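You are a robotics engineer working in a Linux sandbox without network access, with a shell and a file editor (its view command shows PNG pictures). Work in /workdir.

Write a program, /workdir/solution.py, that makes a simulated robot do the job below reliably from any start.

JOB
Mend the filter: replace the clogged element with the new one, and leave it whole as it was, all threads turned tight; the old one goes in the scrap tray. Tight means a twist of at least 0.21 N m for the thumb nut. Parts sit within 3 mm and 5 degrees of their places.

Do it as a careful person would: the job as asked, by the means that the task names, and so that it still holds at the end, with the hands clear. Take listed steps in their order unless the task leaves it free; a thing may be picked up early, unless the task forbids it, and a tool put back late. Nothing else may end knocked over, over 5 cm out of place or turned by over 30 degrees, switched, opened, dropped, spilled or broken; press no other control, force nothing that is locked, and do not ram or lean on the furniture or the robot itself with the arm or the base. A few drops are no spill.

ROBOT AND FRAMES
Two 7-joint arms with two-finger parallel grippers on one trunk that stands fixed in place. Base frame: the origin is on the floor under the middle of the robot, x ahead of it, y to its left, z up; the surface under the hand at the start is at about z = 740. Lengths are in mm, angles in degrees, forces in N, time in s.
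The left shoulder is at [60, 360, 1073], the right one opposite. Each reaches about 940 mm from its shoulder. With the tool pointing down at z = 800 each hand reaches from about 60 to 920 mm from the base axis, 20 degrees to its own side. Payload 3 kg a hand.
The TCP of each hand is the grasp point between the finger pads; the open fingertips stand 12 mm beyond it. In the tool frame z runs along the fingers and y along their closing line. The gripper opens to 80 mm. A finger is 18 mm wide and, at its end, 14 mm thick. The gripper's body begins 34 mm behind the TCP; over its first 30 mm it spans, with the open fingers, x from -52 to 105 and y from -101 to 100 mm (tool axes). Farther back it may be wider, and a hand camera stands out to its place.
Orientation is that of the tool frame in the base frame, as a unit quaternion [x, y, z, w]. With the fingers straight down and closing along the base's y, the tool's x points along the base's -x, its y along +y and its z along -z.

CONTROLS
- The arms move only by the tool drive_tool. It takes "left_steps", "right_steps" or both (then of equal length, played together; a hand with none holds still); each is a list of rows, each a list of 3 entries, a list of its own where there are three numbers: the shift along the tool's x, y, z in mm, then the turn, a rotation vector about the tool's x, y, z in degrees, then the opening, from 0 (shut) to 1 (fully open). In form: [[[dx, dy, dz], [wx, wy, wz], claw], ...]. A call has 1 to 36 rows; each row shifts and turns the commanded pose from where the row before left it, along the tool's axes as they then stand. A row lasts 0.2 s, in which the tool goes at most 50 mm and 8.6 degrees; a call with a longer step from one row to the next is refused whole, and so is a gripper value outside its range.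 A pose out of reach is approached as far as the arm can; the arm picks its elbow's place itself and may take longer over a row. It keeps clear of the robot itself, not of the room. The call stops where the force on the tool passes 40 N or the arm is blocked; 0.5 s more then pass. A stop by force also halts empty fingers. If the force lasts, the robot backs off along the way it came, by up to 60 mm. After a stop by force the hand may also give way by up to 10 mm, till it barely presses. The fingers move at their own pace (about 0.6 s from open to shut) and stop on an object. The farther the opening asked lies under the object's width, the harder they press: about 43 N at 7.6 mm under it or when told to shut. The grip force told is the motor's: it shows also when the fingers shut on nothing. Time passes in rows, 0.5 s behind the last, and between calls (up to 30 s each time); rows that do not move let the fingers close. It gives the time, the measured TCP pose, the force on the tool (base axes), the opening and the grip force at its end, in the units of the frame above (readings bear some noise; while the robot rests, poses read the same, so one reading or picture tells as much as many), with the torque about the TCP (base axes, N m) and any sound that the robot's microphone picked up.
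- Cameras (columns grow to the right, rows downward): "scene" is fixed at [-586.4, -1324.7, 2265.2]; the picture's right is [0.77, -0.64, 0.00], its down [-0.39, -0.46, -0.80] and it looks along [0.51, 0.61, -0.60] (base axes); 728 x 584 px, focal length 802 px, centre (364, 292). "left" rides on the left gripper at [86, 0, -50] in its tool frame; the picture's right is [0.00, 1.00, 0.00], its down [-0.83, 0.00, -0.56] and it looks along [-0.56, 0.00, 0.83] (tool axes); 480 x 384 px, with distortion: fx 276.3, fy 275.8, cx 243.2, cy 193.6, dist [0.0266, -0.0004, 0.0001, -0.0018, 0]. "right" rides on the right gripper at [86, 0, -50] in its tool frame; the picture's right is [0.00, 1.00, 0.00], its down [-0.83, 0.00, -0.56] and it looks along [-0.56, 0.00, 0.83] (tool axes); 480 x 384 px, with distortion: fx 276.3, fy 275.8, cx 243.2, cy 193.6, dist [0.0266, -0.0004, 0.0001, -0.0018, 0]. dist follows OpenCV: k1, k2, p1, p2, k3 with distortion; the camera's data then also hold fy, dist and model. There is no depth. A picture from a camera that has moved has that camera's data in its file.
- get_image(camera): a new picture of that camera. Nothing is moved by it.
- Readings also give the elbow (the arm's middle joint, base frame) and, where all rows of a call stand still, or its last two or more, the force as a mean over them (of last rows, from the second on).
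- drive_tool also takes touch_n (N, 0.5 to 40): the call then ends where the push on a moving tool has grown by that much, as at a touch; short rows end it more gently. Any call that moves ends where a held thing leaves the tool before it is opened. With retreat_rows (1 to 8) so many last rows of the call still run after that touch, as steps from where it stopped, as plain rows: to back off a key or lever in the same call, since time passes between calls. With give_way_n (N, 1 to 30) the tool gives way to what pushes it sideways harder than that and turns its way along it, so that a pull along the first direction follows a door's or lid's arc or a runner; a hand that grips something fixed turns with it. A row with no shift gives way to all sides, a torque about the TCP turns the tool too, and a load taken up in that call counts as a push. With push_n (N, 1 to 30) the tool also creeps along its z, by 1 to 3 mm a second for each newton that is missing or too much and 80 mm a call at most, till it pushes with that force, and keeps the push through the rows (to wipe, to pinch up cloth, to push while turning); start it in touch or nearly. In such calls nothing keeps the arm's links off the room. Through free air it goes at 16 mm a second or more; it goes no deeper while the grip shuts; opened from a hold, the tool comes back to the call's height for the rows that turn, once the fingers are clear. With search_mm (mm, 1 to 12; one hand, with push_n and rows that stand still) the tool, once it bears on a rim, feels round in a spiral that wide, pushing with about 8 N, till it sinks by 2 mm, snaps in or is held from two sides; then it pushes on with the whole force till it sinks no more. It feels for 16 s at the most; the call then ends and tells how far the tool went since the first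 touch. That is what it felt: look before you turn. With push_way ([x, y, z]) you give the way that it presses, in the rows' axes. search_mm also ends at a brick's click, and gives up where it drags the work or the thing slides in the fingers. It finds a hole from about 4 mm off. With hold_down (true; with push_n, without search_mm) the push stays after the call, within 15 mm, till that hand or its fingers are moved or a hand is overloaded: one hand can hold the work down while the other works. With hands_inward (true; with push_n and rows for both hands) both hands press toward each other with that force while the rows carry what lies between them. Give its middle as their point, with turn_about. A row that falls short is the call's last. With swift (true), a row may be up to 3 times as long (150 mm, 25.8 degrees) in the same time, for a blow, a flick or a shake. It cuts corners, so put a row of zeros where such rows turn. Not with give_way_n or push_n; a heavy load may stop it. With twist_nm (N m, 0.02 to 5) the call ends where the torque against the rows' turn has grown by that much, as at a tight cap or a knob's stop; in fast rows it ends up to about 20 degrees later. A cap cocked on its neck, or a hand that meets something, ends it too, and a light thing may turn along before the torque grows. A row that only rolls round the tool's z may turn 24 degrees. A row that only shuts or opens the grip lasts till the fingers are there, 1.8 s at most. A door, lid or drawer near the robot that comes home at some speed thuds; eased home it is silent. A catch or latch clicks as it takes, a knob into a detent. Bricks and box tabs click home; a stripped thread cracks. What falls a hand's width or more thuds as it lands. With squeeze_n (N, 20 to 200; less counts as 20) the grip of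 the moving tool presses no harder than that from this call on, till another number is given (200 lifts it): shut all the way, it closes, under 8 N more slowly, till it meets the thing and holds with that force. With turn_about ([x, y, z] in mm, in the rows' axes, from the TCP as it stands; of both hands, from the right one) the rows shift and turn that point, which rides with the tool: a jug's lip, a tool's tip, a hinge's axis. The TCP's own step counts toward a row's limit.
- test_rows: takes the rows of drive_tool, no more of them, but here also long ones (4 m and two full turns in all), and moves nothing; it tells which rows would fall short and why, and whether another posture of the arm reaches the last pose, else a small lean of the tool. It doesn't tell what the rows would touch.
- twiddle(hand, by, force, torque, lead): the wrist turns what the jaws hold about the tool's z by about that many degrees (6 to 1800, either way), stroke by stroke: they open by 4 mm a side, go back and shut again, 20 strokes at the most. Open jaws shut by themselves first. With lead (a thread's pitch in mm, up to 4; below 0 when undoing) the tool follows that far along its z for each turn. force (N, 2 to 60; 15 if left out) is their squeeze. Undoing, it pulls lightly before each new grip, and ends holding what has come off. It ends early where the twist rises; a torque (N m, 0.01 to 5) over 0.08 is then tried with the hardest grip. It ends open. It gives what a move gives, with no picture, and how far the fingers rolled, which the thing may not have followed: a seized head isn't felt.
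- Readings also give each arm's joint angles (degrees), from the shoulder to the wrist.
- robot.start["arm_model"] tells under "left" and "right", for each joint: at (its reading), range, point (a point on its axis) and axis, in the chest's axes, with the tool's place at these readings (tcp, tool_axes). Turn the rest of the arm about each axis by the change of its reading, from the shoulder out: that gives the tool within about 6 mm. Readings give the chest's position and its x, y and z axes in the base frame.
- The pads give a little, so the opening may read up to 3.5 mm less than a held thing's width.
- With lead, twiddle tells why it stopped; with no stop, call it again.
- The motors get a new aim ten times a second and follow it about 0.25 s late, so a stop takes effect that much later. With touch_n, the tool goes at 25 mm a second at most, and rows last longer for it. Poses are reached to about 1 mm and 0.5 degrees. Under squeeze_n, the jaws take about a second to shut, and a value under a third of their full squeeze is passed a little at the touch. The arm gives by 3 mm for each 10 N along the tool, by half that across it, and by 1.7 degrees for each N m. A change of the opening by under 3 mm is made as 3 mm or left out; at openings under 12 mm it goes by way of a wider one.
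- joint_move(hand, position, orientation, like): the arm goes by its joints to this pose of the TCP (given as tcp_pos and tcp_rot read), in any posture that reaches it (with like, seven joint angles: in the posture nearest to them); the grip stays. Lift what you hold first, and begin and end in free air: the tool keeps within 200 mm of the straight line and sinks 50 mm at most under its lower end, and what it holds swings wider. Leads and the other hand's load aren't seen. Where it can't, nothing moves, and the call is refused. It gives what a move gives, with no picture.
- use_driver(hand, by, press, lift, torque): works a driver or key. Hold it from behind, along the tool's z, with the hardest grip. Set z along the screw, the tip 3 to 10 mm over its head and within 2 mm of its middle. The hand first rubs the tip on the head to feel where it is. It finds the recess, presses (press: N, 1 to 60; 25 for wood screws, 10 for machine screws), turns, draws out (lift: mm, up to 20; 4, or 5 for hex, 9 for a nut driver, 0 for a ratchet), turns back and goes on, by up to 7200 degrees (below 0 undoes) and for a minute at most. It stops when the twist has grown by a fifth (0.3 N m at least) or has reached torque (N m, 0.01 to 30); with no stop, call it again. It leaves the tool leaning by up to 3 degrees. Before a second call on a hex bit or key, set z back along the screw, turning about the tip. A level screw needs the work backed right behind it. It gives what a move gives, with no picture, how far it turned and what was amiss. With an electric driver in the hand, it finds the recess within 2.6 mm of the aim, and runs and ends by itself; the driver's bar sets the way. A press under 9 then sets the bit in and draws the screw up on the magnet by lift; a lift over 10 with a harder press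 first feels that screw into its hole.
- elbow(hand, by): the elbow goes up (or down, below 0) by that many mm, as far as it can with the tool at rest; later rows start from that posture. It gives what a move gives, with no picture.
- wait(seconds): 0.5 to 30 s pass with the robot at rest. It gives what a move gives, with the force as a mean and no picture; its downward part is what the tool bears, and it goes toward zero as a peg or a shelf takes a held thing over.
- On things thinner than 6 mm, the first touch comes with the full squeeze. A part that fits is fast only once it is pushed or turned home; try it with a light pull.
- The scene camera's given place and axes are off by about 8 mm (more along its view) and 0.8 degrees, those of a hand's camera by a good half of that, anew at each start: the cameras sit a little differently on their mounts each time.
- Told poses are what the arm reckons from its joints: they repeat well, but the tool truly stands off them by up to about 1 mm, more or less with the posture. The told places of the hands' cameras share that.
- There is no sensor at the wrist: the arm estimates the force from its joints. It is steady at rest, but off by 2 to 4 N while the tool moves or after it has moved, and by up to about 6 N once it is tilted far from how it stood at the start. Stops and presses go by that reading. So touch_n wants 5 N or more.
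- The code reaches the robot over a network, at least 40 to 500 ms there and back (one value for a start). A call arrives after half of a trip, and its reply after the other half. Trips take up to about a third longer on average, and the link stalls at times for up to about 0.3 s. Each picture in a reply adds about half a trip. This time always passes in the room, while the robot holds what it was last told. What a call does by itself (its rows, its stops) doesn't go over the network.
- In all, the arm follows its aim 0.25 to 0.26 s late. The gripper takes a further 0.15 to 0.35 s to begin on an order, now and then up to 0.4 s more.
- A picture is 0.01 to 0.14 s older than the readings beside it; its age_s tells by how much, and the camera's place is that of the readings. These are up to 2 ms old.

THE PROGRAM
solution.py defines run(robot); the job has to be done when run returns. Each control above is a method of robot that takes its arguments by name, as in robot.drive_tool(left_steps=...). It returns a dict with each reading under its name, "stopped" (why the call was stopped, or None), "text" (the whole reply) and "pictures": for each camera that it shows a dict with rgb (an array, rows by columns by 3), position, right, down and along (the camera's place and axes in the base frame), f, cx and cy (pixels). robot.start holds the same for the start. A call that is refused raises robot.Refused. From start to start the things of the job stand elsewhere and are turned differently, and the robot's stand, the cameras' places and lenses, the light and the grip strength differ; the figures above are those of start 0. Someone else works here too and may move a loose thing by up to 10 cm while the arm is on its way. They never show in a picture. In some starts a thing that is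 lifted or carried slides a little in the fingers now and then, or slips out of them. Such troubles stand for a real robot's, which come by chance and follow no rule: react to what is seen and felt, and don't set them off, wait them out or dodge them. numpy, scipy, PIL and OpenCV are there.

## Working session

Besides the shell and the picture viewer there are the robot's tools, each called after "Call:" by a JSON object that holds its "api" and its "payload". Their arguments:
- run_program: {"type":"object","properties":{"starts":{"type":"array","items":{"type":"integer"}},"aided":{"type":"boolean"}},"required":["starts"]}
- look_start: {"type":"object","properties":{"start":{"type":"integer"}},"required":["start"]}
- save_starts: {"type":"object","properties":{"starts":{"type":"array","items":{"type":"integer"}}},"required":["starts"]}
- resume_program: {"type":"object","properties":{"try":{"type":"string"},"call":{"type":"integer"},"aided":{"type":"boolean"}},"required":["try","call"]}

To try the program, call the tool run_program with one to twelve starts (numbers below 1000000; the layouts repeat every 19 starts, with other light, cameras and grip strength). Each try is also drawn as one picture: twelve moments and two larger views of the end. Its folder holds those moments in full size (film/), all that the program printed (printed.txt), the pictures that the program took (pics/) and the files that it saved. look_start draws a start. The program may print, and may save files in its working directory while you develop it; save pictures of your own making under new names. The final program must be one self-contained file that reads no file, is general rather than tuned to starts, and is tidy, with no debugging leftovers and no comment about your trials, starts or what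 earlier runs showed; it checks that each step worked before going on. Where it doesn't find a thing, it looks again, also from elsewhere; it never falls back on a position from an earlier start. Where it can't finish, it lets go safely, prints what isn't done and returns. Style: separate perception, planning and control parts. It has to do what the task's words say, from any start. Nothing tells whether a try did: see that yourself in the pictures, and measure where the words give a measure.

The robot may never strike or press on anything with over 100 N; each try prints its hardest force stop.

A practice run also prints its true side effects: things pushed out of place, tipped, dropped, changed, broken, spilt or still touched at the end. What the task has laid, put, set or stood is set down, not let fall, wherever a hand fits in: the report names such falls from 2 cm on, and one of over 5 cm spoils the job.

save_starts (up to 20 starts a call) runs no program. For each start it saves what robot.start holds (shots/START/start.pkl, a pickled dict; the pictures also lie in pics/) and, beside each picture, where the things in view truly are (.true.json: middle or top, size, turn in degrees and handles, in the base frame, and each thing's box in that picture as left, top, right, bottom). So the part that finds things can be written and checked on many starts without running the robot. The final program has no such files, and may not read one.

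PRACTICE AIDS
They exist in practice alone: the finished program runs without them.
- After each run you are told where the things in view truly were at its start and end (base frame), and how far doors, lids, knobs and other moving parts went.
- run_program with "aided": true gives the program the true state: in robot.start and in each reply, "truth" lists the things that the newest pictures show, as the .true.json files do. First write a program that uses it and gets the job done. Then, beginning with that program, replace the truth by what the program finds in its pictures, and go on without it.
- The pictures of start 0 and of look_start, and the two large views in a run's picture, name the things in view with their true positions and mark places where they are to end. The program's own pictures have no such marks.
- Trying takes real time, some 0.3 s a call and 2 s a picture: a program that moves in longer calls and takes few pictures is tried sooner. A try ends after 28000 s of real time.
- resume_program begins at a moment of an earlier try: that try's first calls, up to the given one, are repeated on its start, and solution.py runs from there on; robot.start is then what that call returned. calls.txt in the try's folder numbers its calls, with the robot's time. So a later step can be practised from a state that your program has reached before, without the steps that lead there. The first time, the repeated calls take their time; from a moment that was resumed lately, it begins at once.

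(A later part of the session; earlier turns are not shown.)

```bash
cd /workdir; cat src/e_job.py
```

```text
# ---------------------------------------------------------------------------- the job

BENCH, IN_TRAY, ON_ROD = "on the bench", "in the scrap tray", "on the filter"
STACK = (OLD, NEW, RETAINER, COVER, NUT)
THREAD_START = ROD_TIP - 4
SEEN = 0.4                  # least score of a fit that is believed
SURVEY = ((450, 200, 12), (450, -40, 12), (650, 80, 10), (650, -160, 10), (450, 420, 25), (430, 80, 30))
SIGHTINGS = ((40, 0, (10, 0, 135)), (40, 0, (0, 0, 45)), (85, 0, (20, 35, 75)), (85, 28, (-5, 0, 70)),
             (-10, 0, (20, -35, 75)), (-80, 0, (0, 0, 45)), (-110, 0, (0, 60, 170)),
             (-170, 0, (0, 20, 60)), (-170, 28, (-5, 0, 70)))


class Job:
    def __init__(self, robot):
        self.robot = robot
        self.arm = Arm(robot, "left")
        self.scene = Scene()
        self.plan = Planner(self.arm.chain, self.scene)
        self.mount, self.white, self.overview = Pose(np.zeros(3)), None, []
        self.load = None        # the held thing and its pose in the tool's frame
        self.hints = {}         # where a thing that is not in the scene was last
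        self.left_to_do = [(NUT, BENCH), (COVER, BENCH), (RETAINER, BENCH), (OLD, IN_TRAY),
                           (NEW, ON_ROD), (RETAINER, ON_ROD), (COVER, ON_ROD), (NUT, ON_ROD)]

    def mend(self):
        Arm(self.robot, "right").travel([Aim(np.array([330.0, -680.0, 1230.0]), -50)])
        self.find_filter()
        self.find_the_rest()
        while self.left_to_do:
            self.bring(*self.left_to_do[0])
            self.left_to_do.pop(0)
        self.tighten()

    # looking

    def look(self):
        return View(self.arm.picture(), self.arm.pose, self.arm.opening, self.mount, self.white)

    def go(self, aims, hover=0.0):
        """Go to the first aim that can be reached, or so far above it; tell which, or None."""
        for aim in aims:
            way = self.plan.route(self.arm.aim, self.arm.joints, aim.shifted(UP * hover), self.arm.jaws,
                                  self.load, aim)
            if way:
                self.arm.travel(way)
                return aim
        return None

    def straighten(self):
        """Undo the drift of the elbow, high above everything."""
        if self.arm.contorted and not self.load:
            here = self.arm.aim
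            high = here.at_least(self.scene.bench + 360)
            if self.go([Aim(high.at, here.yaw), Aim(self.scene.rod + [0, 100, 360], here.yaw)]):
                self.arm.straighten()

    def look_at(self, target, distance, rolls):
        """Pictures of a point from several sides."""
        views = []
        self.straighten()
        for roll in rolls:
            yaw = self.arm.chain.bearing(target) + roll
            aims = [aim_to_see(target, (86 - 0.47 * d, 0, 0.88 * d - 50), yaw + off, 0)
                    for d in (distance, distance + 80) for off in (0, -25, 25, -50, 50)]
            if self.go(aims):
                views.append(self.look())
        return views

    def find_filter(self):
        """Find the thumb nut, and by its hole the rod and the camera's true place on the hand."""
        for x, y, tilt in SURVEY:
            if self.go([Aim(np.array([x, y, 1190.0]), 0, tilt)]):
                self.overview.append(self.look())
            if len(self.overview) >= 2:
                fits = spatial_poses(NUT, self.overview[-3:], [600, 0, 910], (360, 400, 60), upright=True)
                if fits and fits[0].score > SEEN and self.calibrate(fits[0].at):
                    return
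        raise Stuck("the filter wasn't found")

    def calibrate(self, nut):
        sightings = []
        for roll, tilt, in_tool in SIGHTINGS:
            aim = aim_to_see(nut + UP * NUT.height, in_tool, self.arm.chain.bearing(nut) + roll, tilt)
            if self.go([aim]):
                view = self.look()
                sight = sight_of_hole(view, nut)
                if sight is not None:
                    sightings.append((view, sight))
                elif not sightings:
                    return False
        if len(sightings) < 5:
            return False
        mount, nut, misfit = solve_mount(sightings, nut)
        if misfit > 0.6:
            return False
        self.mount, self.scene.rod = mount, nut - UP * NUT.seat
        self.scene.places = {thing: Pose(self.scene.rod + UP * thing.seat) for thing in STACK if thing is not NEW}
        for view in self.overview:
            view.remount(mount)
        self.white = bench_colour(self.overview, self.scene.rod)
        for view in self.overview:
            view.remount(mount, self.white)
        return True

    def find_the_rest(self):
        rod = self.scene.rod
        wanted = [(LEAFLET, [280, 0, 0], (220, 300), 16), (TRAY, [0, 0, 0], (300, 350), 10),
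                  (NEW, [0, 0, 0], (300, 400), 5)]
        for shift, roll in (((0, 170, 0), 30), ((40, -120, 0), -30), ((0, 0, 0), -150), ((-150, 100, 0), 30)):
            self.overview += self.look_at(rod + shift, 430, [roll])
            for thing, offset, half, step in wanted:
                if thing not in self.scene.places:
                    fits = resting_poses(thing, self.overview[-3:], rod + offset, half, step=step)
                    self.believe(thing, fits)
            if all(thing in self.scene.places for thing, *_ in wanted):
                return
        for thing in (TRAY, NEW):
            if thing not in self.scene.places:
                raise Stuck(f"the {thing.name} wasn't found")

    def believe(self, thing, fits, least=SEEN):
        """Enter the best fit that is good and possible in the scene; tell whether there was one."""
        fits = [fit for fit in fits if fit.score > least and self.scene.possible(thing, fit)]
        if fits:
            self.scene.places[thing] = max(fits, key=lambda fit: fit.score)
        return bool(fits)

    def see_again(self, thing, pose):
        """Check in a new picture that a thing is about where it should be, and note just where."""
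        self.scene.places.pop(thing, None)
        self.hints[thing] = pose.at
        views = [self.look()]
        if gap_xy(pose.at, self.scene.rod) < 10 and pose.lean < 15:
            fits, least = pose_on_rod(thing, views, self.scene.rod), 0.3
        else:
            slack = (8, 8, 0.1, 0.1, 0.1, 0.1) if pose.lean < 1 else (8, 8, 1, 2, 2, 10)
            fits = [refine(thing.pieces, pose, views, slack, (8, 5, 3, 2, 1.5), pivot=thing.height / 2)]
            least = SEEN
        if not self.believe(thing, fits, least):
            raise Setback("it isn't where it should be")
        return self.scene.places[thing]

    def candidates(self, thing, views, near, half):
        scene = self.scene
        fits = resting_poses(thing, views, [near[0], near[1], scene.bench], (half, half))
        if gap_xy(near, scene.places[TRAY].at) < half + 70:
            fits += resting_poses(thing, views, scene.places[TRAY].at + UP * TRAY_FLOOR, (65, 65))
        if gap_xy(near, scene.rod) < half + 40:
            fits += pose_on_rod(thing, views, scene.rod)
        return [fit for fit in fits if scene.possible(thing, fit)]

    def search(self, thing):
        """Look for a thing, first where it was last and then all over the bench."""
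        rod = self.scene.rod
        last = np.array([*self.hints[thing][:2], self.scene.bench + 30])
        sweep = [(last, 330, 200)] * 2 + [(rod + [x, y, 30], 430, 280) for x, y in
                                          ((0, 0), (0, 300), (-200, 100), (0, 600), (200, 350), (-200, 450))]
        for centre, distance, half in sweep:
            views = self.look_at(centre, distance, (30, -70))
            fits = [fit for view in views for fit in self.candidates(thing, [view], centre, half)]
            if len(views) > 1:
                fits += spatial_poses(thing, views, centre + UP * 60, (half, half, 90))
            fits = [fit for fit in fits if fit.score > 0.3 and self.scene.possible(thing, fit)]
            tried = []
            for fit in sorted(fits, key=lambda fit: -fit.score):
                middle = fit.place(UP * thing.height / 2)
                if len(tried) < 2 and all(gap_xy(middle, other) > 50 for other in tried):
                    tried.append(middle)
                    if self.inspect(thing, middle):
                        return
        raise Stuck(f"the {thing.name} is lost")

    def inspect(self, thing, near):
        """Settle from close views how a thing lies."""
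        views = self.look_at(near, 270, (-70, 40))
        if len(views) < 2:
            return False
        fits = self.candidates(thing, views, near, 70)
        for fit in spatial_poses(thing, views, near, (70, 70, 60)):
            fit.score -= 0.06
            fits.append(fit)
        return self.believe(thing, fits)

    # handling

    def arrived(self, thing, goal):
        scene, pose = self.scene, self.scene.places[thing]
        if goal == IN_TRAY:
            return scene.in_tray(thing)
        height = pose.at[2] - scene.bench
        if goal == BENCH:
            return pose.lean < 3 and height < 3 and not scene.in_tray(thing)
        highest = THREAD_START + 2 if thing is NUT else thing.seat + 2.2
        return scene.around_rod(thing) and gap_xy(pose.at, scene.rod) < 2 and height < highest

    def bring(self, thing, goal):
        """Take a thing to its goal, whatever happens to it on the way, and see that it is there."""
        hitches = 0
        for _ in range(16):
            try:
                if not self.load:
                    if thing not in self.scene.places:
                        self.search(thing)
                    if self.arrived(thing, goal):
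                        return
                    self.pick(thing)
                    hitches = 0
                put = {BENCH: self.put_on_bench, IN_TRAY: self.put_in_tray, ON_ROD: self.put_on_rod}[goal]
                if not (hitches < 2 and put(thing)) and not self.put_on_bench(thing):
                    raise Stuck(f"there is no room to set the {thing.name} down")
            except Setback as why:
                print(f"{thing.name}: {why}")
                hitches += 1
                self.back_off(thing)
        raise Stuck(f"the {thing.name} couldn't be put {goal}")

    def back_off(self, thing):
        """After a setback: rise, and forget the thing's place unless it is still held."""
        for _ in range(2):
            try:
                if not self.arm.gripped:
                    if self.load:
                        self.hints[thing], self.load = self.arm.pose.at, None
                    elif thing in self.scene.places:
                        self.hints[thing] = self.scene.places.pop(thing).at
                    self.arm.open(max(self.arm.jaws, thing.width + 14))
                level = self.scene.bench + ROD_TIP + 30 + (thing.grip if self.load else 0)
                self.arm.travel([self.arm.aim.at_least(level)], 15)
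                return
            except Setback as why:
                print(f"{thing.name}: {why}")

    def obstacles(self, at_rod, *known):
        """At the rod, the grips of the parts are known to fit the rod and the other parts on it."""
        stacked = [thing for thing in STACK if thing in self.scene.places and self.scene.around_rod(thing)]
        return self.scene.cloud(*known, *([ROD, *stacked] if at_rod else []))

    def approach(self, thing):
        """Bring the open jaws around a thing; tell how wide it is between them."""
        arm, scene, pose = self.arm, self.scene, self.scene.places[thing]
        on_rod, width = scene.around_rod(thing), grip_of(thing, pose)[1]
        cloud = self.obstacles(on_rod, thing if pose.lean < 6 else None)
        self.straighten()
        hover = max(70, scene.bench + ROD_TIP + 30 - pose.at[2] - thing.grip) if on_rod else 70
        for aims in self.plan.grasps(thing, pose, on_rod):
            for arm.jaws in (min(width + 30, FULL_OPENING), width + 12):
                grasp = self.go(self.plan.ranked(aims, arm.jaws, cloud, arm.aim.yaw), hover)
                if grasp:
                    seen = self.see_again(thing, pose)
                    moved = seen.place(UP * thing.grip) - pose.place(UP * thing.grip)
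                    if np.linalg.norm(moved) > 3 and gap_xy(self.see_again(thing, seen).at, seen.at) > 1:
                        raise Setback("it is moving")
                    grasp = grasp.shifted(moved)
                    arm.travel([grasp.shifted(UP * 45)])
                    if arm.feel(grasp, 10) and arm.pose.at[2] > grasp.at[2] + 3:
                        raise Setback("the hand met something on its way down")
                    return width
        raise Stuck(f"the hand can't get at the {thing.name}")

    def pick(self, thing):
        arm, scene = self.arm, self.scene
        width = self.approach(thing)
        on_rod = scene.around_rod(thing)
        held = centred(arm.pose.inverse() @ scene.places[thing])
        if thing is NUT and on_rod:
            self.unscrew()
        arm.close(width)
        self.load = (thing, held)
        del scene.places[thing]
        foot = (arm.pose @ held).at[2] - scene.bench
        arm.rise(max(ROD_TIP + 30 - foot, 20) if on_rod else 40, 15 if on_rod else 25)

    def unscrew(self):
        for _ in range(2):
            self.arm.twiddle(by=-1800, force=30, lead=-1.0)
            if self.arm.gripped:
                return
        raise Setback("it hasn't come off")

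    def check_hold(self, foot, aim):
        """Look how the held thing sits in the fingers; the aim that then stands it on a point."""
        thing, held = self.load
        seen = centred(pose_in_hand(thing, held, self.look()))
        self.load = (thing, seen)
        return aim_to_stand(thing, seen, foot, aim.yaw, aim.tilt + upright_tilt(seen) - upright_tilt(held))

    def let_go(self, rise):
        """Open and rise; tell where the thing should now be."""
        (thing, held), arm = self.load, self.arm
        pose = arm.pose @ held
        self.hints[thing], self.load = pose.at, None
        arm.open(arm.opening + 14)
        arm.rise(rise)
        return pose

    def set_down(self, thing, foot, aim):
        aim = self.check_hold(foot, aim)
        self.arm.travel([aim.shifted(UP * 20)])
        if not self.arm.feel(aim.shifted(-UP * 12)):
            raise Setback("nothing bears it")
        pose = self.let_go(75)
        if pose.lean < 10:
            self.see_again(thing, Pose(np.array([pose.at[0], pose.at[1], foot[2]])))

    def put_on_bench(self, thing):
        held, cloud = self.load[1], self.obstacles(False)
        spots, tilt = self.plan.parking(thing, self.overview)[:24:3], upright_tilt(held)
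        for spare in np.arange(0, abs(tilt) + 10, 10):
            for spot in spots:
                aims = self.plan.deliveries(thing, held, spot, tilt - np.sign(tilt) * spare)
                aim = self.go(self.plan.ranked(aims, self.arm.opening + 14, cloud, self.arm.aim.yaw), 35)
                if aim:
                    self.set_down(thing, spot, aim)
                    return True
        return False

    def put_in_tray(self, thing):
        for _ in range(3):
            tray = self.scene.places[TRAY]
            floor = tray.at + UP * TRAY_FLOOR
            aims = self.plan.deliveries(thing, self.load[1], floor, self.arm.aim.tilt)
            aim = self.go(self.plan.ranked(aims, self.arm.opening + 14, self.obstacles(False), self.arm.aim.yaw), 70)
            if not aim:
                return False
            self.believe(TRAY, resting_poses(TRAY, [self.look()], tray.at, (120, 120), step=10), 0.3)
            if gap_xy(self.scene.places[TRAY].at, tray.at) < 10:
                self.set_down(thing, floor, aim)
                return True
        raise Setback("the tray doesn't stay in its place")

    def put_on_rod(self, thing):
        arm, held = self.arm, self.load[1]
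        tilt, seat = upright_tilt(held), self.scene.rod + UP * (THREAD_START if thing is NUT else thing.seat)
        if not thing.rod_tilts[0] <= tilt <= thing.rod_tilts[1]:
            return False
        hover = self.scene.bench + ROD_TIP + 30 - seat[2]
        aims = self.plan.deliveries(thing, held, seat, tilt, (-50, 95) if thing is NUT else ROLL_RANGE)
        aim = self.go(self.plan.ranked(aims, arm.opening + 14, self.obstacles(True), arm.aim.yaw), hover)
        if not aim:
            return False
        aim = self.check_hold(seat, aim)
        arm.travel([aim.shifted(UP * (hover - 15))])
        for _ in range(3):
            arm.feel(Aim(np.array([*arm.aim.at[:2], aim.at[2] - 6]), aim.yaw, aim.tilt))
            if arm.pose.at[2] - aim.at[2] > 1.8:
                arm.feel_for_hole()
            if arm.pose.at[2] - aim.at[2] <= 1.8:
                break
        if arm.pose.at[2] - aim.at[2] > 10:
            raise Setback("it doesn't go onto the rod")
        if thing is NUT:
            arm.roll(120, 8, push_n=5, push_way=arm.down_in_tool(), twist_nm=0.5)
            if not arm.feel(arm.aim.shifted(UP * 7), 6):
                raise Setback("its thread hasn't caught")
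        self.see_again(thing, self.let_go(max(70, self.scene.bench + ROD_TIP + 30 - arm.pose.at[2])))
        return True

    def tighten(self):
        """Screw the nut down, prove the twist with a slow stroke, and see that it is as low as before."""
        arm = self.arm
        for _ in range(5):
            try:
                self.bring(NUT, ON_ROD)
                self.approach(NUT)
                if not any("twist" in arm.twiddle(by=1800, force=20, lead=1.0, torque=0.3) for _ in range(2)):
                    raise Setback("it isn't down yet")
                arm.open(NUT.width + 14)
                if arm.aim.yaw - arm.chain.bearing(arm.aim.at) < ROLL_RANGE[0] + 40:
                    arm.roll(-72, 8)
                arm.close(NUT.width)
                tight = arm.roll(25, 0.7, twist_nm=0.45)
                arm.open(NUT.width + 14)
                arm.rise(70)
                height = self.see_again(NUT, self.scene.places[NUT]).at[2] - self.scene.bench
                if tight and height > NUT.seat + 2:
                    raise Stuck("the nut is tight, but higher than it was")
                if tight:
                    return
            except Setback as why:
                print(f"{NUT.name}: {why}")
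                arm.gripped = None
                self.back_off(NUT)
        raise Stuck("the nut didn't get tight")

    def leave(self):
        """Set down what is still held, open the jaws and lift the hand clear."""
        if self.load and self.arm.gripped:
            try:
                if not self.put_on_bench(self.load[0]):
                    self.arm.feel(Aim(np.array([*self.arm.aim.at[:2], self.scene.bench]),
                                      self.arm.aim.yaw, self.arm.aim.tilt))
            except Setback as why:
                print(why)
        self.arm.open(self.arm.opening + 14)
        if self.scene.rod is not None:
            self.arm.travel([self.arm.aim.at_least(self.scene.bench + ROD_TIP + 150)])


def run(robot):
    job = Job(robot)
    try:
        job.mend()
        print("The filter is mended, and the clogged element is in the scrap tray.")
    except (Stuck, Setback) as why:
        steps = [f"{thing.name} {goal}" for thing, goal in job.left_to_do] + ["thumb nut tight"]
        print(f"Stopped: {why}. Not done: {', '.join(steps)}.")
    try:
        job.leave()
    except Setback as why:
        print(f"The hand isn't clear: {why}")
```

```bash
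cd /workdir; cat build.sh dev/wrap.py dev/mock.py mock.sh dev/ed.py; ls; ls runs
```

```text
#!/bin/bash
cd /workdir; cat src/a_base.py src/b_see.py src/c_plan.py src/d_ctl.py src/e_job.py > final.py
if [ "$1" = final ]; then cp final.py solution.py; else cat final.py dev/wrap.py $1 > solution.py; fi
python -c "import ast;ast.parse(open('solution.py').read())"; python -m pyflakes final.py 2>/dev/null; wc -l final.py


# ================= development wrapper
import pickle as _pk, time as _tm, traceback as _tb, builtins as _bi
np.set_printoptions(precision=1, suppress=True, linewidth=200)
_LOG = open('log.txt', 'w'); _REC = []; _J = {}
def _log(*a): _bi.print(*a, file=_LOG, flush=True)
def print(*a): _log('PRINT', *a); _bi.print(*a)
_call = Arm.call
def _c(self, control, **kw):
    s = _call(self, control, **kw); r = self.reply; _J['n'] = _J.get('n', 0) + 1
    o = {k: v for k, v in kw.items() if not k.endswith('steps') and k not in ('push_way', 'hand')}
    ex = [x for x in r['text'].split('\n') if not x.startswith(('left', 'right_', 'chest', 'time', 'stopped'))]
    y = self.pose.axes
    _log('  #%d t%.1f' % (_J['n'], r['time']), control[:5], len(kw.get(self.side + '_steps', [])), o or '', self.pose.at, 'y%.0f t%.0f' % (np.degrees(np.arctan2(-y[0, 1], y[1, 1])), np.degrees(np.arctan2(y[2, 0], -y[2, 2]))), 'e', self.pose.at - self.told.at, 'F', self.reading('force'), 'o', self.opening, 'j', self.joints.round().astype(int).tolist() if _J.get('v') else int(self.joints[6]),
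         s.replace('(left hand): ', '').replace("the force on the tool changed by as much as was asked; the commanded pose now lies on the row's line, as far along as the tool got", 'TOUCH').replace('; the commanded pose is now the measured one', '')[:170], *ex)
    return s
Arm.call = _c
def _pic(self):
    g = self.robot.get_image(camera=self.side); _J['n'] = _J.get('n', 0) + 1
    _J['truth'] = {t['name']: t for t in g.get('truth') or [] if 'centre' in t}
    return g['pictures'][self.side]
Arm.picture = _pic
_NM = {'thumb nut': 'thumb nut', 'cover': 'filter cover', 'retainer': 'element retainer'}
def _tr(thing, pose):
    t = _J.get('truth', {}).get(_NM.get(thing.name, thing.name))
    return '' if not t else 'ERR %s tilt %s' % (pose.place(UP * thing.height / 2) - t['centre'], t['tilt'])
_look = Job.look
def _l(self):
    v = _look(self); _J['job'] = self
    _REC.append(dict(n=_J['n'], pic={k: x for k, x in v.picture.items() if k != 'rgb'}, tool=(v.tool.at, v.tool.axes), opening=v.opening, truth=_J['truth']))
    _log('  #%d look' % _J['n']); return v
Job.look = _l
_bel = Job.believe
def _b(self, thing, fits, least=SEEN):
    ok = _bel(self, thing, fits, least); p = self.scene.places.get(thing)
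    _log('  believe', thing.name, ok, *([p.at - self.scene.rod, 'lean %.0f' % p.lean, '%.2f' % p.score, _tr(thing, p)] if ok else []), [(round(f.score, 2), round(f.lean)) for f in sorted(fits, key=lambda f: -f.score)[:4]], *([] if ok else [_J['truth'].get(_NM.get(thing.name, thing.name))]))
    return ok
Job.believe = _b
_pih = pose_in_hand
def pose_in_hand(thing, held, view):
    r = _pih(thing, held, view)
    _log('  inhand', thing.name, 'd', r.at - held.at, 'tilt %.1f->%.1f' % (upright_tilt(held), upright_tilt(r)), '%.2f' % r.score, _tr(thing, view.tool @ r)); return r
_sm = solve_mount
def solve_mount(s, nut):
    r = _sm(s, nut); _log('  mount', len(s), r[0].at, r[1], '%.2f' % r[2], 'first', nut); return r
def _wrap(name):
    f = getattr(Job, name)
    def g(self, *a):
        _log(name.upper(), *[getattr(x, 'name', x) for x in a if isinstance(x, (Thing, str))]); return f(self, *a)
    setattr(Job, name, g)
for _n in ('bring', 'search', 'inspect', 'approach', 'put_on_rod', 'put_on_bench', 'put_in_tray', 'tighten', 'leave'): _wrap(_n)
_run = run
def run(robot):
    try: _run(robot)
    except Exception: _log(_tb.format_exc()); raise
    finally:
        j = _J.get('job')
        _pk.dump(dict(rec=_REC, mount=j and (j.mount.at, j.mount.axes), white=j and j.white, rod=j and j.scene.rod), open('rec.pkl', 'wb'))
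import pickle,json,sys,time,glob
exec(open('final.py').read())
np.set_printoptions(precision=0,suppress=True,linewidth=200)
class Mock:
    class Refused(Exception): pass
    def __init__(s,n):
        s.start=pickle.load(open(f'shots/{n}/start.pkl','rb')); s.st={k:v for k,v in s.start.items() if k!='pictures'}; s.job=None; s.rows=0; s.minroom=99; s.carry=0
        s.T=pickle.load(open('dev/layouts.pkl','rb'))[n]
        s.ch={k:Chain(s.start['arm_model'][k],Pose(np.array(s.start['chest position']))) for k in('left','right')}
    def drive_tool(s,left_steps=None,right_steps=None,**o):
        k='left' if left_steps else 'right'; rows=left_steps or right_steps; st=s.st=dict(s.st); st['stopped']=None
        p=Pose(np.array(st[k+'_tcp_pos']),Rotation.from_quat(st[k+'_tcp_rot']).as_matrix()); q=np.array(st[k+'_joint angles']); ch=s.ch[k]
        for d,w,c in rows:
            assert np.linalg.norm(d)<=50 and np.linalg.norm(w)<=8.6,(d,w)
            p0=p; p=p@Pose(np.array(d),Rotation.from_rotvec(np.radians(w)).as_matrix()); s.rows+=1; j=s.job
            if j and j.load: s.carry+=1
            for _ in range(3):
                tool,points,axes=ch.forward(q); miss=np.r_[(p.at-tool.at)/300,Rotation.from_matrix(p.axes@tool.axes.T).as_rotvec()]
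                J=np.vstack([np.cross(axes,tool.at-points).T/300,axes.T]); q=q+np.degrees(J.T@np.linalg.solve(J@J.T+1e-4*np.eye(6),miss))
            s.minroom=min(s.minroom,ch.room(q).min())
            if 'touch_n' in o and j.load:
                th,h=j.load; P=p@h; z=surface(th,P)[:,2].min()-750
                fl=(166 if th is NUT else th.seat) if gap_xy(P.at,j.scene.rod)<10 else 4 if gap_xy(P.at,j.scene.places[TRAY].at)<50 else 0
                if z<fl: p.at=p.at+UP*(fl-z); st['stopped']='touch'; break
                if p.at[2]>p0.at[2]+1: p=p0; st['stopped']='touch'; break
        st[k+'_tcp_pos']=p.at; st[k+'_tcp_rot']=Rotation.from_matrix(p.axes).as_quat(); st[k+'_joint angles']=q
        st[k+'_opening']=max(c*80,s.w if c==0 else 0)
        if o.get('twist_nm')==0.45: st['stopped']='torque'
        return st
    def joint_move(s,hand,position,orientation,like):
        q=np.array(like); q[1]=10; p=Pose(np.array(position),Rotation.from_quat(orientation).as_matrix()); ch=s.ch['left']; s.jm=getattr(s,'jm',0)+1
        for _ in range(30):
            tool,points,axes=ch.forward(q); miss=np.r_[(p.at-tool.at)/300,Rotation.from_matrix(p.axes@tool.axes.T).as_rotvec()]
            J=np.vstack([np.cross(axes,tool.at-points).T/300,axes.T]); q=q+np.degrees(J.T@np.linalg.solve(J@J.T+1e-3*np.eye(6),miss))*0.5
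        s.st=dict(s.st); s.st['left_joint angles']=q; return s.st
    def twiddle(s,by,**o):
        st=s.st=dict(s.st); st['stopped']='twist'; st['left_grasp_force']=30*(by<0); st['left_opening']=30 if by<0 else 48
        st['left_tcp_pos']=st['left_tcp_pos']+UP*(-6*np.sign(by))
        if by>0: s.job.scene.places[NUT].at[2]=910
        return st
def bare_bench(v,spots,r): return np.ones(len(spots),bool)
def pose_in_hand(t,h,v): return h
def mock(n,edit=None,verbose=False):
    r=Mock(n); T=r.T; out=[]
    class J(Job):
        def look(s): return None
        def find_filter(s):
            s.go([Aim(np.array([450,-40,1190.]),0,12)]); F=[t['centre'] for k,t in T.items() if k in('thumb nut','filter cover')]
            F=F[0] if F else np.array(T['scrap tray']['centre'])+[10,160,0]
            nut=np.array([*F[:2],910.]); ok=''
            for roll,tilt,it in SIGHTINGS: ok+='x' if s.go([aim_to_see(nut+UP*16,it,s.arm.chain.bearing(nut)+roll,tilt)]) else '-'
            out.append(ok); s.scene.rod=nut-UP*160; s.scene.places={t:Pose(s.scene.rod+UP*t.seat) for t in STACK if t is not NEW}
        def find_the_rest(s):
            out.append(str(len(s.look_at(s.scene.rod+[0,170,0],430,[30])))); P=s.scene.places; P[TRAY]=Pose(s.scene.rod+[-10,-160,0]); L=T['leaflet']; R=turn('z',L['yaw']+90)
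            P[LEAFLET]=Pose(np.array(L['centre'])-29.5*R[:,0],R@turn('y',-63)); P[NEW]=Pose(np.array([*T['new element']['centre'][:2],750.]))
        def see_again(s,t,p): s.scene.places[t]=p; return p
        def believe(s,*a): return True
        def search(s,t): s.scene.places[t]=s.dropped(t)
        def approach(s,t):
            w=Job.approach(s,t); r.w=w; a=s.arm.aim; out.append('%s<%.0f/%.0f'%(t.name[:3],a.yaw-s.arm.chain.bearing(a.at),a.tilt)); return w
        def let_go(s,rise):
            a=s.arm.aim; p=s.last=Job.let_go(s,rise); out.append('>%.0f,%.0f@%.0f/%.0f%s'%(*(p.at-s.scene.rod)[:2],a.yaw-s.arm.chain.bearing(a.at),a.tilt,' L%.0f'%p.lean if p.lean>1 else '')); return p
    globals()['resting_poses']=lambda *a,**k:[]
    j=r.job=J(r); r.w=0; t=time.time()
    if edit: edit(j,r)
    try: j.mend(); res='ok'
    except (Stuck,Setback) as e: res='FAIL '+str(e)
    print(n,res,j.scene.rod[:2],'rows',r.rows,r.carry,'room %.0f'%r.minroom,'jm',getattr(r,'jm',0),'%.0fs'%(time.time()-t),' '.join(out))
if __name__=='__main__':
    for n in map(int,sys.argv[1:]):
        try: mock(n)
        except AttributeError as e: print(n,'ERR',e)
(python dev/mock.py 0 1 2 3 4 5 6 7 8 9 > /tmp/a.txt 2>&1 &  python dev/mock.py 10 11 12 13 14 15 16 17 18 > /tmp/b.txt 2>&1; wait); cat /tmp/a.txt /tmp/b.txt | sed 's/-0\b/0/g; s#/0##g' | cut -c1-330
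A,B,C,D,J='src/a_base.py','src/b_see.py','src/c_plan.py','src/d_ctl.py','src/e_job.py'
def sub(f,a,b):
    s=open(f).read(); assert s.count(a)==1,(f,s.count(a),a); open(f,'w').write(s.replace(a,b))
def between(f,a,b,new):
    s=open(f).read(); i=s.index(a); j=s.index(b,i); open(f,'w').write(s[:i]+new+s[j:])
build.sh
dev
final.py
mock.sh
mont.py
pics
runs
shots
solution.py
src
start0
summ.py
002_start1
003_start4
004_start4
005_start4
006_start4
007_start4
008_start4
009_start1
009_start10
009_start15
009_start2
009_start3
009_start4
009_start6
009_start9
010_start0
010_start12
010_start16
010_start17
010_start18
010_start4
010_start5
010_start8
011_start10
012_start10
013_start10
```

```bash
cd /workdir; ./build.sh
```

```text
1238 final.py
```

Call:
{"api": "run_program", "payload": {"starts": [6], "aided": true}}

```text
start 6: the program ran to its end; ended at 630 s after 234 calls; force stops 0; side effects: none; picture: runs/014_start6/film.png
truly, at the start (base frame, mm): new element middle [650.0, 144.0, 785.0], turned -121.0 degrees; element retainer middle [610.0, 0.0, 877.0], turned -90.0 degrees; filter cover middle [610.0, 0.0, 850.0], turned -90.0 degrees; thumb nut middle [610.0, 0.0, 918.0], turned -90.0 degrees; clogged element middle [610.0, 0.0, 832.0], turned -90.0 degrees; scrap tray top [600.0, -160.0, 754.0], turned -90.0 degrees; scrap tray middle [600.0, -160.0, 767.0], turned -90.0 degrees
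truly, at the end (base frame, mm): new element middle [610.0, -1.0, 832.0], turned -92.0 degrees; element retainer middle [611.0, 0.0, 877.0], turned -66.0 degrees; filter cover middle [611.0, 0.0, 850.0], turned -92.0 degrees; thumb nut middle [749.0, 59.0, 758.0], turned 137.0 degrees; clogged element middle [603.0, -160.0, 789.0], turned -86.0 degrees
thumb nut: it hasn't come off
clogged element: it isn't where it should be
retainer: the jaws closed to 0 mm, not 21
cover: it isn't where it should be
Stopped: the cover is lost. Not done: cover on the filter, thumb nut on the filter, thumb nut tight.
```

```bash
cd /workdir; cut -c1-260 runs/014_start6/log.txt | head -170
```

```text
  #1 t3.4 drive 14  [ 328.7 -680.3 1229.6] y-50 t0 e [-1.3 -0.3 -0.4] F [0.  0.4 0.6] o 79.9 j 10  right joints allow a turn about the tool's z of: [120.0, -270.0]
  #2 t4.8 drive 4  [ 449.6  200.6 1189.4] y-0 t12 e [-0.4  0.6 -0.6] F [0.6 1.4 1.3] o 79.9 j 17 
  #3 look
  #4 t6.9 drive 7  [ 449.8  -40.2 1190.4] y-0 t12 e [-0.2 -0.2  0.4] F [0.2 1.9 0.3] o 79.9 j 43 
  #5 look
  #6 t9.1 drive 6  [ 618.8   -4.4 1056.9] y6 t0 e [0.1 0.4 0.5] F [-2.1 -0.9  0.6] o 79.9 j 43 
  #7 look
  #8 t10.4 drive 3  [608.4  -6.  967.1] y6 t-0 e [-0.3 -0.1  0.7] F [1.6 0.  0.8] o 79.9 j 45 
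  #9 look
  #10 t12.4 drive 6  [649.  -12.5 996.7] y52 t-0 e [ 0.5 -0.3  0.3] F [-1.3  0.2 -0.9] o 79.9 j 86 
  #11 look
  #12 t14.2 drive 4  [626.2  16.4 985.8] y51 t28 e [-0.3  0.1  0.3] F [-0.1 -0.1 -1. ] o 79.9 j 67 
  #13 look
  #14 t17.6 drive 13  [647.6   5.8 996.6] y-44 t0 e [0.2 0.2 0.2] F [0.1 2.3 0.5] o 79.9 j -4 
  #15 look
  #16 t20.1 drive 9  [608.5  -6.3 967.2] y-114 t-0 e [-0.2 -0.4  0.8] F [1.6 0.1 0.5] o 79.9 j -67 
  #17 look
  #18 t21.7 drive 4  [ 572.4   41.9 1090.5] y-144 t-0 e [-0.8 -0.5 -0.9] F [ 1.8  0.7 -0.7] o 79.9 j -105 
  #19 look
  #20 t24.1 drive 8  [616.8  12.4 982.2] y156 t-0 e [0.  0.  0.8] F [-1.6  0.2  0.3] o 79.9 j -154 
  #21 look
  #22 t25.7 drive 4  [582.6   6.2 986.2] y157 t28 e [-0.1  0.7  0.7] F [1.6 0.4 1.1] o 79.9 j -133 
  #23 look
  mount 9 [ 2.3 -1.3 -4.8] [610.   -0.7 910.6] 0.07 first [608.7  -5.9 905.4]
  #24 t32.1 drive 28  [ 496.5  147.8 1078.7] y11 t-0 e [ 0.5  0.4 -0.3] F [-0.9  1.1 -1.2] o 79.9 j 29 
  #25 look
  believe leaflet True [317.9  39.4 132.1] lean 63 0.65  [(0.65, 63), (0.43, 63), (0.36, 63)]
  believe scrap tray True [  -7.2 -161.    -0. ] lean 0 0.70  [(0.7, 0), (0.43, 0), (0.39, 0)]
  believe new element True [ 39.2 145.2  -0. ] lean 0 0.81 ERR [-0.8  0.4  0.6] tilt 0 [(0.81, 0), (0.36, 90), (0.36, 90), (0.36, 90)]
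BRING thumb nut on the bench
APPROACH thumb nut
  #26 t45.2 drive 6  [609.5   0.3 996.9] y6 t-0 e [-0.5  1.   1.3] F [0.8 1.1 1.4] o 60.0 j 50 
  #27 look
  believe thumb nut True [ -0.   -0.  160.2] lean 0 0.66 ERR [-0.  -0.8  0.7] tilt 0 [(0.66, 0), (0.66, 0)]
  #28 t46.9 drive 1  [609.4  -0.4 970.6] y6 t-0 e [-0.6  0.4 -0.1] F [0.  1.6 0.3] o 60.0 j 51 
  #29 t49.3 drive 9 {'touch_n': 10} [609.6  -0.5 925. ] y6 t-0 e [-0.4  0.3 -0.7] F [0.4 0.4 1.6] o 60.0 j 52 
  #30 t113.1 twidd 0 {'by': -1800, 'force': 30, 'lead': -1.0} [610.2   0.4 928.5] y66 t0 e [0.3 1.1 2.9] F [0.9 0.6 0.1] o 47.5 j 100  fingers rolled: -780.0 strokes: 5
  #31 t174.9 twidd 0 {'by': -1800, 'force': 30, 'lead': -1.0} [610.1  -0.1 929.8] y66 t0 e [-0.1 -0.5  1.3] F [1.1 0.6 0.5] o 47.3 j 98  fingers rolled: -720.0 strokes: 5
PRINT thumb nut: it hasn't come off
  #32 t175.9 drive 2  [610.   -0.1 929.7] y66 t0 e [-0.1 -0.  -0.1] F [1.1 0.6 0.5] o 47.3 j 98 
  #33 t176.9 drive 2  [609.8  -0.3 950.8] y66 t0 e [-0.3 -0.2  0.2] F [ 0.6 -0.2 -2.5] o 47.3 j 98 
SEARCH thumb nut
  #34 t179.3 drive 9  [ 541.6    3.8 1021.1] y-4 t0 e [0.6 0.6 0.1] F [-1.1  0.6  0.7] o 47.3 j 34 
  #35 look
  #36 t182.8 drive 13  [ 625.7   66.3 1021.3] y-103 t0 e [-0.2 -0.2  0.3] F [ 0.1 -0.6  0.5] o 47.3 j -72 
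  #37 look
INSPECT thumb nut
  #38 t185.5 drive 3  [ 619.5   40.1 1109.6] y-103 t0 e [ 0.1  1.  -0.3] F [ 1.   2.1 -0.2] o 47.3 j -70 
  #39 look
  #40 t189.1 drive 14  [ 569.5   -5.5 1109.7] y7 t0 e [ 0.1  0.  -0.2] F [1.1 1.2 1.4] o 47.3 j 43 
  #41 look
  believe thumb nut True [  0.1   0.  164.4] lean 0 0.81 ERR [ 0.1 -0.7 -0. ] tilt 0 [(0.81, 0), (0.8, 0), (0.8, 0), (0.76, 5)]
APPROACH thumb nut
  #42 t191.3 drive 3  [ 610.1   -0.8 1000.6] y6 t-0 e [ 0.  -0.1  0.6] F [-0.6  2.3  0.1] o 60.2 j 41 
  #43 look
  believe thumb nut True [  0.   -0.  163.7] lean 0 0.65 ERR [ 0.  -0.7 -0.7] tilt 0 [(0.65, 0), (0.65, 0), (0.65, 0)]
  #44 t192.4 drive 1  [610.3  -0.8 974.1] y6 t-0 e [ 0.3 -0.1 -0.2] F [-0.2  1.4  1.4] o 60.2 j 41 
  #45 t194.8 drive 9 {'touch_n': 10} [610.5  -0.7 928.9] y6 t-0 e [ 0.5  0.  -0.4] F [ 0.4 -0.5  1.3] o 60.2 j 41 
  #46 t257.7 twidd 0 {'by': -1800, 'force': 30, 'lead': -1.0} [609.8  -0.1 936.1] y96 t0 e [-0.4  0.6  6.9] F [ 0.9  1.5 -0.3] o 30.0 j 118 it has come off its thread and is still held fingers rolled: -810.0 strokes: 6
  #47 t259.2 drive 2  [609.8  -0.1 936. ] y96 t0 e [-0.  -0.  -0.1] F [ 1.   1.5 -0.3] o 30.0 j 118 
  #48 t260.2 drive 2  [609.8  -0.1 966. ] y96 t0 e [-0.  -0.   0.7] F [-1.  -0.3 -0.3] o 30.0 j 118 
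PUT_ON_BENCH thumb nut
  #49 t268.4 drive 36  [749.4  59.9 926.1] y-180 t0 e [-0.1  0.6  0.9] F [-2.   0.2 -1.9] o 30.0 j -150 
  #50 t270.0 drive 4  [749.9  59.6 801.7] y180 t0 e [0.4 0.3 1.5] F [-2.6  1.9  2.3] o 30.0 j -150 
  #51 look
  inhand thumb nut d [0. 0. 0.] tilt -0.1->-0.1 0.54 ERR [ 0.4 -0.4  1.1] tilt 0
  #52 t271.0 drive 1  [749.8  59.4 786.6] y180 t0 e [0.3 0.1 1.4] F [0.2 0.1 0.1] o 30.0 j -150 
  #53 t273.0 drive 7 {'touch_n': 7.0} [749.4  59.  765.1] y180 t0 e [-0.1 -0.3 11.9] F [0.4 1.1 0.5] o 30.0 j -150 stopped in row 7 TOUCH
  #54 t274.4 drive 2  [749.4  59.  765.1] y180 t0 e [ 0.  0. -0.] F [0.4 0.9 0.2] o 43.9 j -150 
  #55 t275.6 drive 3  [749.   59.5 839.2] y180 t-0 e [-0.4  0.5 -0.9] F [-0.9  1.4 -0.6] o 43.9 j -150 
  #56 look
  believe thumb nut True [139.6  58.9   0. ] lean 0 0.61 ERR [ 0.6 -0.8  0.6] tilt 0 [(0.61, 0)]
BRING cover on the bench
APPROACH cover
  #57 t277.6 drive 6  [610.5  -0.1 977.8] y-176 t-0 e [0.5 0.6 0.2] F [1.1 0.6 0.4] o 60.0 j -137 
  #58 look
  believe cover True [ 0.  -0.  40.5] lean 0 0.35 ERR [ 0.  -0.8  1.1] tilt 0 [(0.35, 0), (0.15, 0), (0.11, 0)]
  #59 t278.5 drive 1  [610.4  -0.2 954.3] y-176 t-0 e [0.4 0.6 1.2] F [ 0.  -0.4  0.3] o 60.0 j -136 
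  #60 t281.2 drive 10 {'touch_n': 10} [611.4  -0.2 908.6] y-176 t-0 e [1.4 0.6 0.5] F [ 0.2 -1.3  0.4] o 60.0 j -135 
  #61 t283.1 drive 2  [611.4  -0.2 908.7] y-176 t-0 e [1.  0.5 0.5] F [-0.1  0.2  0.1] o 29.5 j -135 
  #62 t285.9 drive 11  [ 611.4   -0.1 1068.1] y-176 t-0 e [0.8 0.4 0.4] F [ 0.8  0.1 -2. ] o 29.5 j -138 
PUT_ON_BENCH cover
  #63 t289.1 drive 13  [571.1 279.2 904.4] y-166 t-0 e [-0.2 -0.4  1.3] F [0.3 0.  0.2] o 29.5 j -154 
  #64 look
  inhand cover d [0. 0. 0.] tilt -0.2->-0.2 0.43 ERR [-0.3  0.   0.9] tilt 0
  #65 t290.2 drive 1  [571.6 279.7 889.1] y-166 t-0 e [0.3 0.1 1. ] F [ 0.2  0.3 -2.1] o 29.5 j -154 
  #66 t292.1 drive 7 {'touch_n': 7.0} [571.8 279.4 869. ] y-166 t-0 e [ 0.5 -0.2 12.9] F [-0.2  0.   0.9] o 29.5 j -153 stopped in row 6 TOUCH
  #67 t293.5 drive 2  [570.8 279.8 868.8] y-166 t-0 e [-1.   0.4 -0.2] F [-0.7  0.8  1.2] o 43.7 j -153 
  #68 t294.7 drive 3  [571.4 280.2 943.5] y-166 t-0 e [-0.1  0.7 -0.5] F [-0.4  1.3 -1.5] o 43.7 j -155 
  #69 look
  believe cover True [-40.7 279.6   0. ] lean 0 0.67 ERR [ 0.3 -1.1  0.6] tilt 0 [(0.67, 0)]
BRING retainer on the bench
APPROACH retainer
  #70 t297.1 drive 8  [609.3  -0.7 960.5] y-163 t-0 e [-0.7  0.   0.9] F [ 0.   3.  -0.3] o 50.6 j -122 
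  #71 look
  believe retainer True [  0.2   0.  117.5] lean 0 0.70 ERR [ 0.2 -0.7  1.6] tilt 0 [(0.7, 0), (0.7, 0), (0.7, 0)]
  #72 t298.2 drive 1  [609.5  -1.1 936.3] y-163 t-0 e [-0.7 -0.4  1.2] F [-2.5  1.  -0.3] o 50.6 j -122 
  #73 t300.8 drive 10 {'touch_n': 10} [609.5  -0.7 889.6] y-163 t-0 e [-0.7  0.  -0.5] F [-0.4  0.8  3. ] o 50.6 j -121 
  #74 t302.4 drive 2  [609.6  -0.3 890.1] y-162 t0 e [-0.4  0.4  0.1] F [0.4 0.5 0. ] o 19.9 j -120 
  #75 t304.2 drive 6  [609.3  -0.2 972.1] y-162 t0 e [-0.6  0.4  0.1] F [ 0.5  1.4 -2.3] o 19.9 j -122 
PUT_ON_BENCH retainer
  #76 t307.0 drive 10  [749.8 179.1 809.1] y-143 t-0 e [0.3 0.2 2. ] F [-1.3 -0.7  2.1] o 19.9 j -123 
  #77 look
  inhand retainer d [0. 0. 0.] tilt -0.2->-0.2 0.74 ERR [0.4 0.5 2.1] tilt 0
  #78 t308.0 drive 1  [749.5 179.1 792.2] y-144 t-0 e [0.  0.2 0.1] F [-0.3  1.3 -0.9] o 19.9 j -123 
  #79 t309.9 drive 7 {'touch_n': 7.0} [749.6 179.1 772.9] y-144 t-0 e [ 0.1  0.2 12.8] F [-1.1  1.3  1.3] o 19.9 j -123 stopped in row 6 TOUCH
  #80 t311.3 drive 2  [749.6 179.  772.8] y-144 t-0 e [ 0.  -0.1 -0.1] F [-1.2  1.2  1.4] o 33.8 j -123 
  #81 t312.5 drive 3  [749.1 179.1 847.5] y-144 t-0 e [-0.5  0.  -0.4] F [ 0.2  0.6 -1.2] o 33.8 j -123 
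  #82 look
  believe retainer True [140.1 178.8   0. ] lean 0 0.82 ERR [ 0.1 -0.9  1.1] tilt 0 [(0.82, 0)]
BRING clogged element in the scrap tray
APPROACH clogged element
  #83 t315.6 drive 9  [609.1  -0.9 953. ] y-135 t45 e [-0.9 -0.2 -0.4] F [ 0.8  1.3 -0.2] o 79.9 j -60 
  #84 look
  believe clogged element True [ 0.  -1.3 45.4] lean 0 0.49 ERR [ 0.  -1.  -1.1] tilt 0 [(0.49, 0), (0.49, 0), (0.27, 0)]
  #85 t316.8 drive 2  [609.   -1.7 899.6] y-134 t45 e [-1.   0.3  0.8] F [ 1.   2.2 -1.6] o 79.9 j -56 
  #86 t319.3 drive 10 {'touch_n': 10} [609.4  -1.9 853.5] y-134 t45 e [-0.6  0.1 -0.3] F [1.  2.6 1.5] o 79.9 j -53 
  #87 t321.2 drive 2  [609.4  -1.8 853.5] y-134 t45 e [-0.5  0.2 -0.2] F [1.  2.7 1.6] o 51.8 j -53 
  #88 t324.0 drive 11  [ 609.3   -1.7 1007.3] y-134 t45 e [-0.4  0.2 -1. ] F [ 0.5  1.  -1.1] o 51.8 j -65 
PUT_IN_TRAY clogged element
  #89 t326.6 drive 9  [ 602.  -162.2  880.3] y-131 t45 e [-0.6 -0.2 -1.8] F [ 0.7  0.8 -1. ] o 51.8 j -61 
  #90 look
  believe scrap tray True [  -7.7 -158.3   -0. ] lean 0 0.77 ERR [2.3 1.  1.1] tilt 0 [(0.77, 0), (0.32, 0), (0.26, 0)]
  #91 look
  inhand clogged element d [0. 0. 0.] tilt 45.0->45.0 -0.12 ERR [-0.7 -0.8 -1.3] tilt 0
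  #92 t328.1 drive 2  [ 602.4 -161.6  831.9] y-131 t45 e [-0.2  0.4 -0.2] F [-1.5  2.2  1.1] o 51.8 j -59 
  #93 t330.0 drive 7 {'touch_n': 7.0} [ 602.4 -161.6  810.6] y-131 t45 e [-0.2  0.4 10.5] F [ 1.  -0.3  1.4] o 51.8 j -59 stopped in row 7 TOUCH
  #94 t331.4 drive 2  [ 602.3 -161.6  810.5] y-131 t45 e [-0.1  0.  -0.1] F [ 0.9 -0.4  1.4] o 66.0 j -59 
  #95 t332.6 drive 3  [ 602.2 -161.3  885.4] y-131 t45 e [-0.2  0.3 -0.2] F [ 0.8 -0.7 -2.8] o 66.0 j -62 
  #96 look
  believe clogged element False [(0.39, 0)] {'name': 'clogged element', 'centre': [603.0, -160.0, 789.0], 'size': [54.0, 54.0, 70.0], 'yaw': -86.0, 'tilt': 0, 'foot_top_z': [754.0, 824.0]}
PRINT clogged element: it isn't where it should be
  #97 t333.8 drive 2  [ 602.1 -161.3  885.3] y-131 t45 e [-0.2  0.2 -0.2] F [ 1.1  1.  -1. ] o 66.0 j -61 
  #98 t335.4 drive 5  [ 602.4 -161.1  950.4] y-131 t45 e [ 0.1  0.4 -0.2] F [ 1.5 -0.1 -0.8] o 66.0 j -65 
SEARCH clogged element
  #99 t338.2 drive 11  [ 572.4  -99.1 1020.4] y-64 t-0 e [ 0.1  0.  -0.6] F [ 0.1 -1.1  0.2] o 66.0 j -20 
  #100 look
  #101 t340.4 drive 7  [ 630.7  -98.1 1021.9] y-114 t-0 e [ 0.  -0.1  0.9] F [-0.5  2.1  1.1] o 66.0 j -71 
  #102 look
INSPECT clogged element
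  #103 t345.4 drive 2  [ 620.6 -123.5  977.4] y-114 t0 e [0.6 0.3 0.6] F [ 0.1  2.4 -0.4] o 66.0 j -68 
  #104 look
  #105 t348.9 drive 14  [ 562.7 -159.   976.4] y-3 t0 e [-0.  -0.5 -0.4] F [-1.3  1.5  1.4] o 66.0 j 41 
  #106 look
  believe clogged element True [  -6.9 -160.4    4. ] lean 0 0.70 ERR [ 0.1 -1.2  0.6] tilt 0 [(0.7, 0), (0.64, 180), (0.49, 0), (0.25, 88)]
BRING new element on the filter
APPROACH new element
  #107 t355.4 drive 11  [649.6 143.9 877.5] y-9 t45 e [ 0.4 -0.5 -0.9] F [-1.9  0.1  1.1] o 79.9 j 7 
  #108 look
  believe new element True [ 39.6 144.4  -0. ] lean 0 0.80 ERR [-0.4 -0.3  0.6] tilt 0 [(0.8, 0)]
  #109 t356.5 drive 1  [649.8 143.5 853.6] y-9 t45 e [ 0.2 -0.2  0.2] F [1.2 0.1 0.5] o 79.9 j 7 
  #110 t359.1 drive 10 {'touch_n': 10} [649.5 143.8 808.2] y-9 t45 e [-0.1  0.1 -0.2] F [1.6 0.1 1.4] o 79.9 j 7 
  #111 t361.0 drive 2  [649.6 143.8 808.1] y-9 t45 e [ 0.   0.1 -0.3] F [ 1.8 -0.1  1.6] o 52.8 j 7 
  #112 t362.1 drive 2  [649.2 144.1 847.3] y-9 t45 e [-0.4  0.3 -1. ] F [ 0.4 -0.1 -1.6] o 52.8 j 7 
PUT_ON_ROD new element
  #113 t365.0 drive 9  [ 609.6   -0.9 1008.3] y19 t45 e [-0.3 -0.1  0.1] F [-0.3  1.7  0.2] o 52.8 j 42 
  #114 look
  inhand new element d [0. 0. 0.] tilt 45.1->45.1 0.27 ERR [-0.2  0.1  0.7] tilt 0
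  #115 t366.0 drive 1  [609.7  -0.6 993.5] y19 t45 e [-0.2  0.2  0.3] F [2.  2.2 0. ] o 52.8 j 42 
  #116 t372.6 drive 29 {'touch_n': 7.0} [610.2  -0.7 855. ] y20 t45 e [0.4 0.  5.8] F [-0.2  0.8  2.3] o 52.8 j 36 stopped in row 29 TOUCH
  #117 t374.0 drive 2  [610.2  -0.7 855.1] y20 t45 e [ 0.  -0.   0.1] F [-0.4  0.8  2.3] o 66.7 j 36 
  #118 t375.4 drive 4  [609.7  -0.4 950.2] y19 t45 e [-0.5  0.3 -0.4] F [-1.1 -0.1 -0.6] o 66.7 j 40 
  #119 look
  believe new element True [-0.4 -0.7 50.7] lean 0 0.58 ERR [-0.4 -0.5  4.3] tilt 0 [(0.58, 0), (0.56, 0), (0.38, 0)]
APPROACH new element
  #120 t377.0 drive 1  [609.1  -1.8 953.3] y20 t45 e [-0.5 -0.3 -0.1] F [-0.8  1.  -0.8] o 79.7 j 40 
  #121 look
  believe new element True [ 0.2 -0.6 47.2] lean 0 0.59 ERR [ 0.2 -0.3  0.8] tilt 0 [(0.59, 0), (0.52, 0), (0.33, 0)]
  #122 look
  believe new element True [ 0.2 -0.6 47.2] lean 0 0.58 ERR [ 0.2 -0.3  0.8] tilt 0 [(0.58, 0), (0.51, 0), (0.31, 0)]
```

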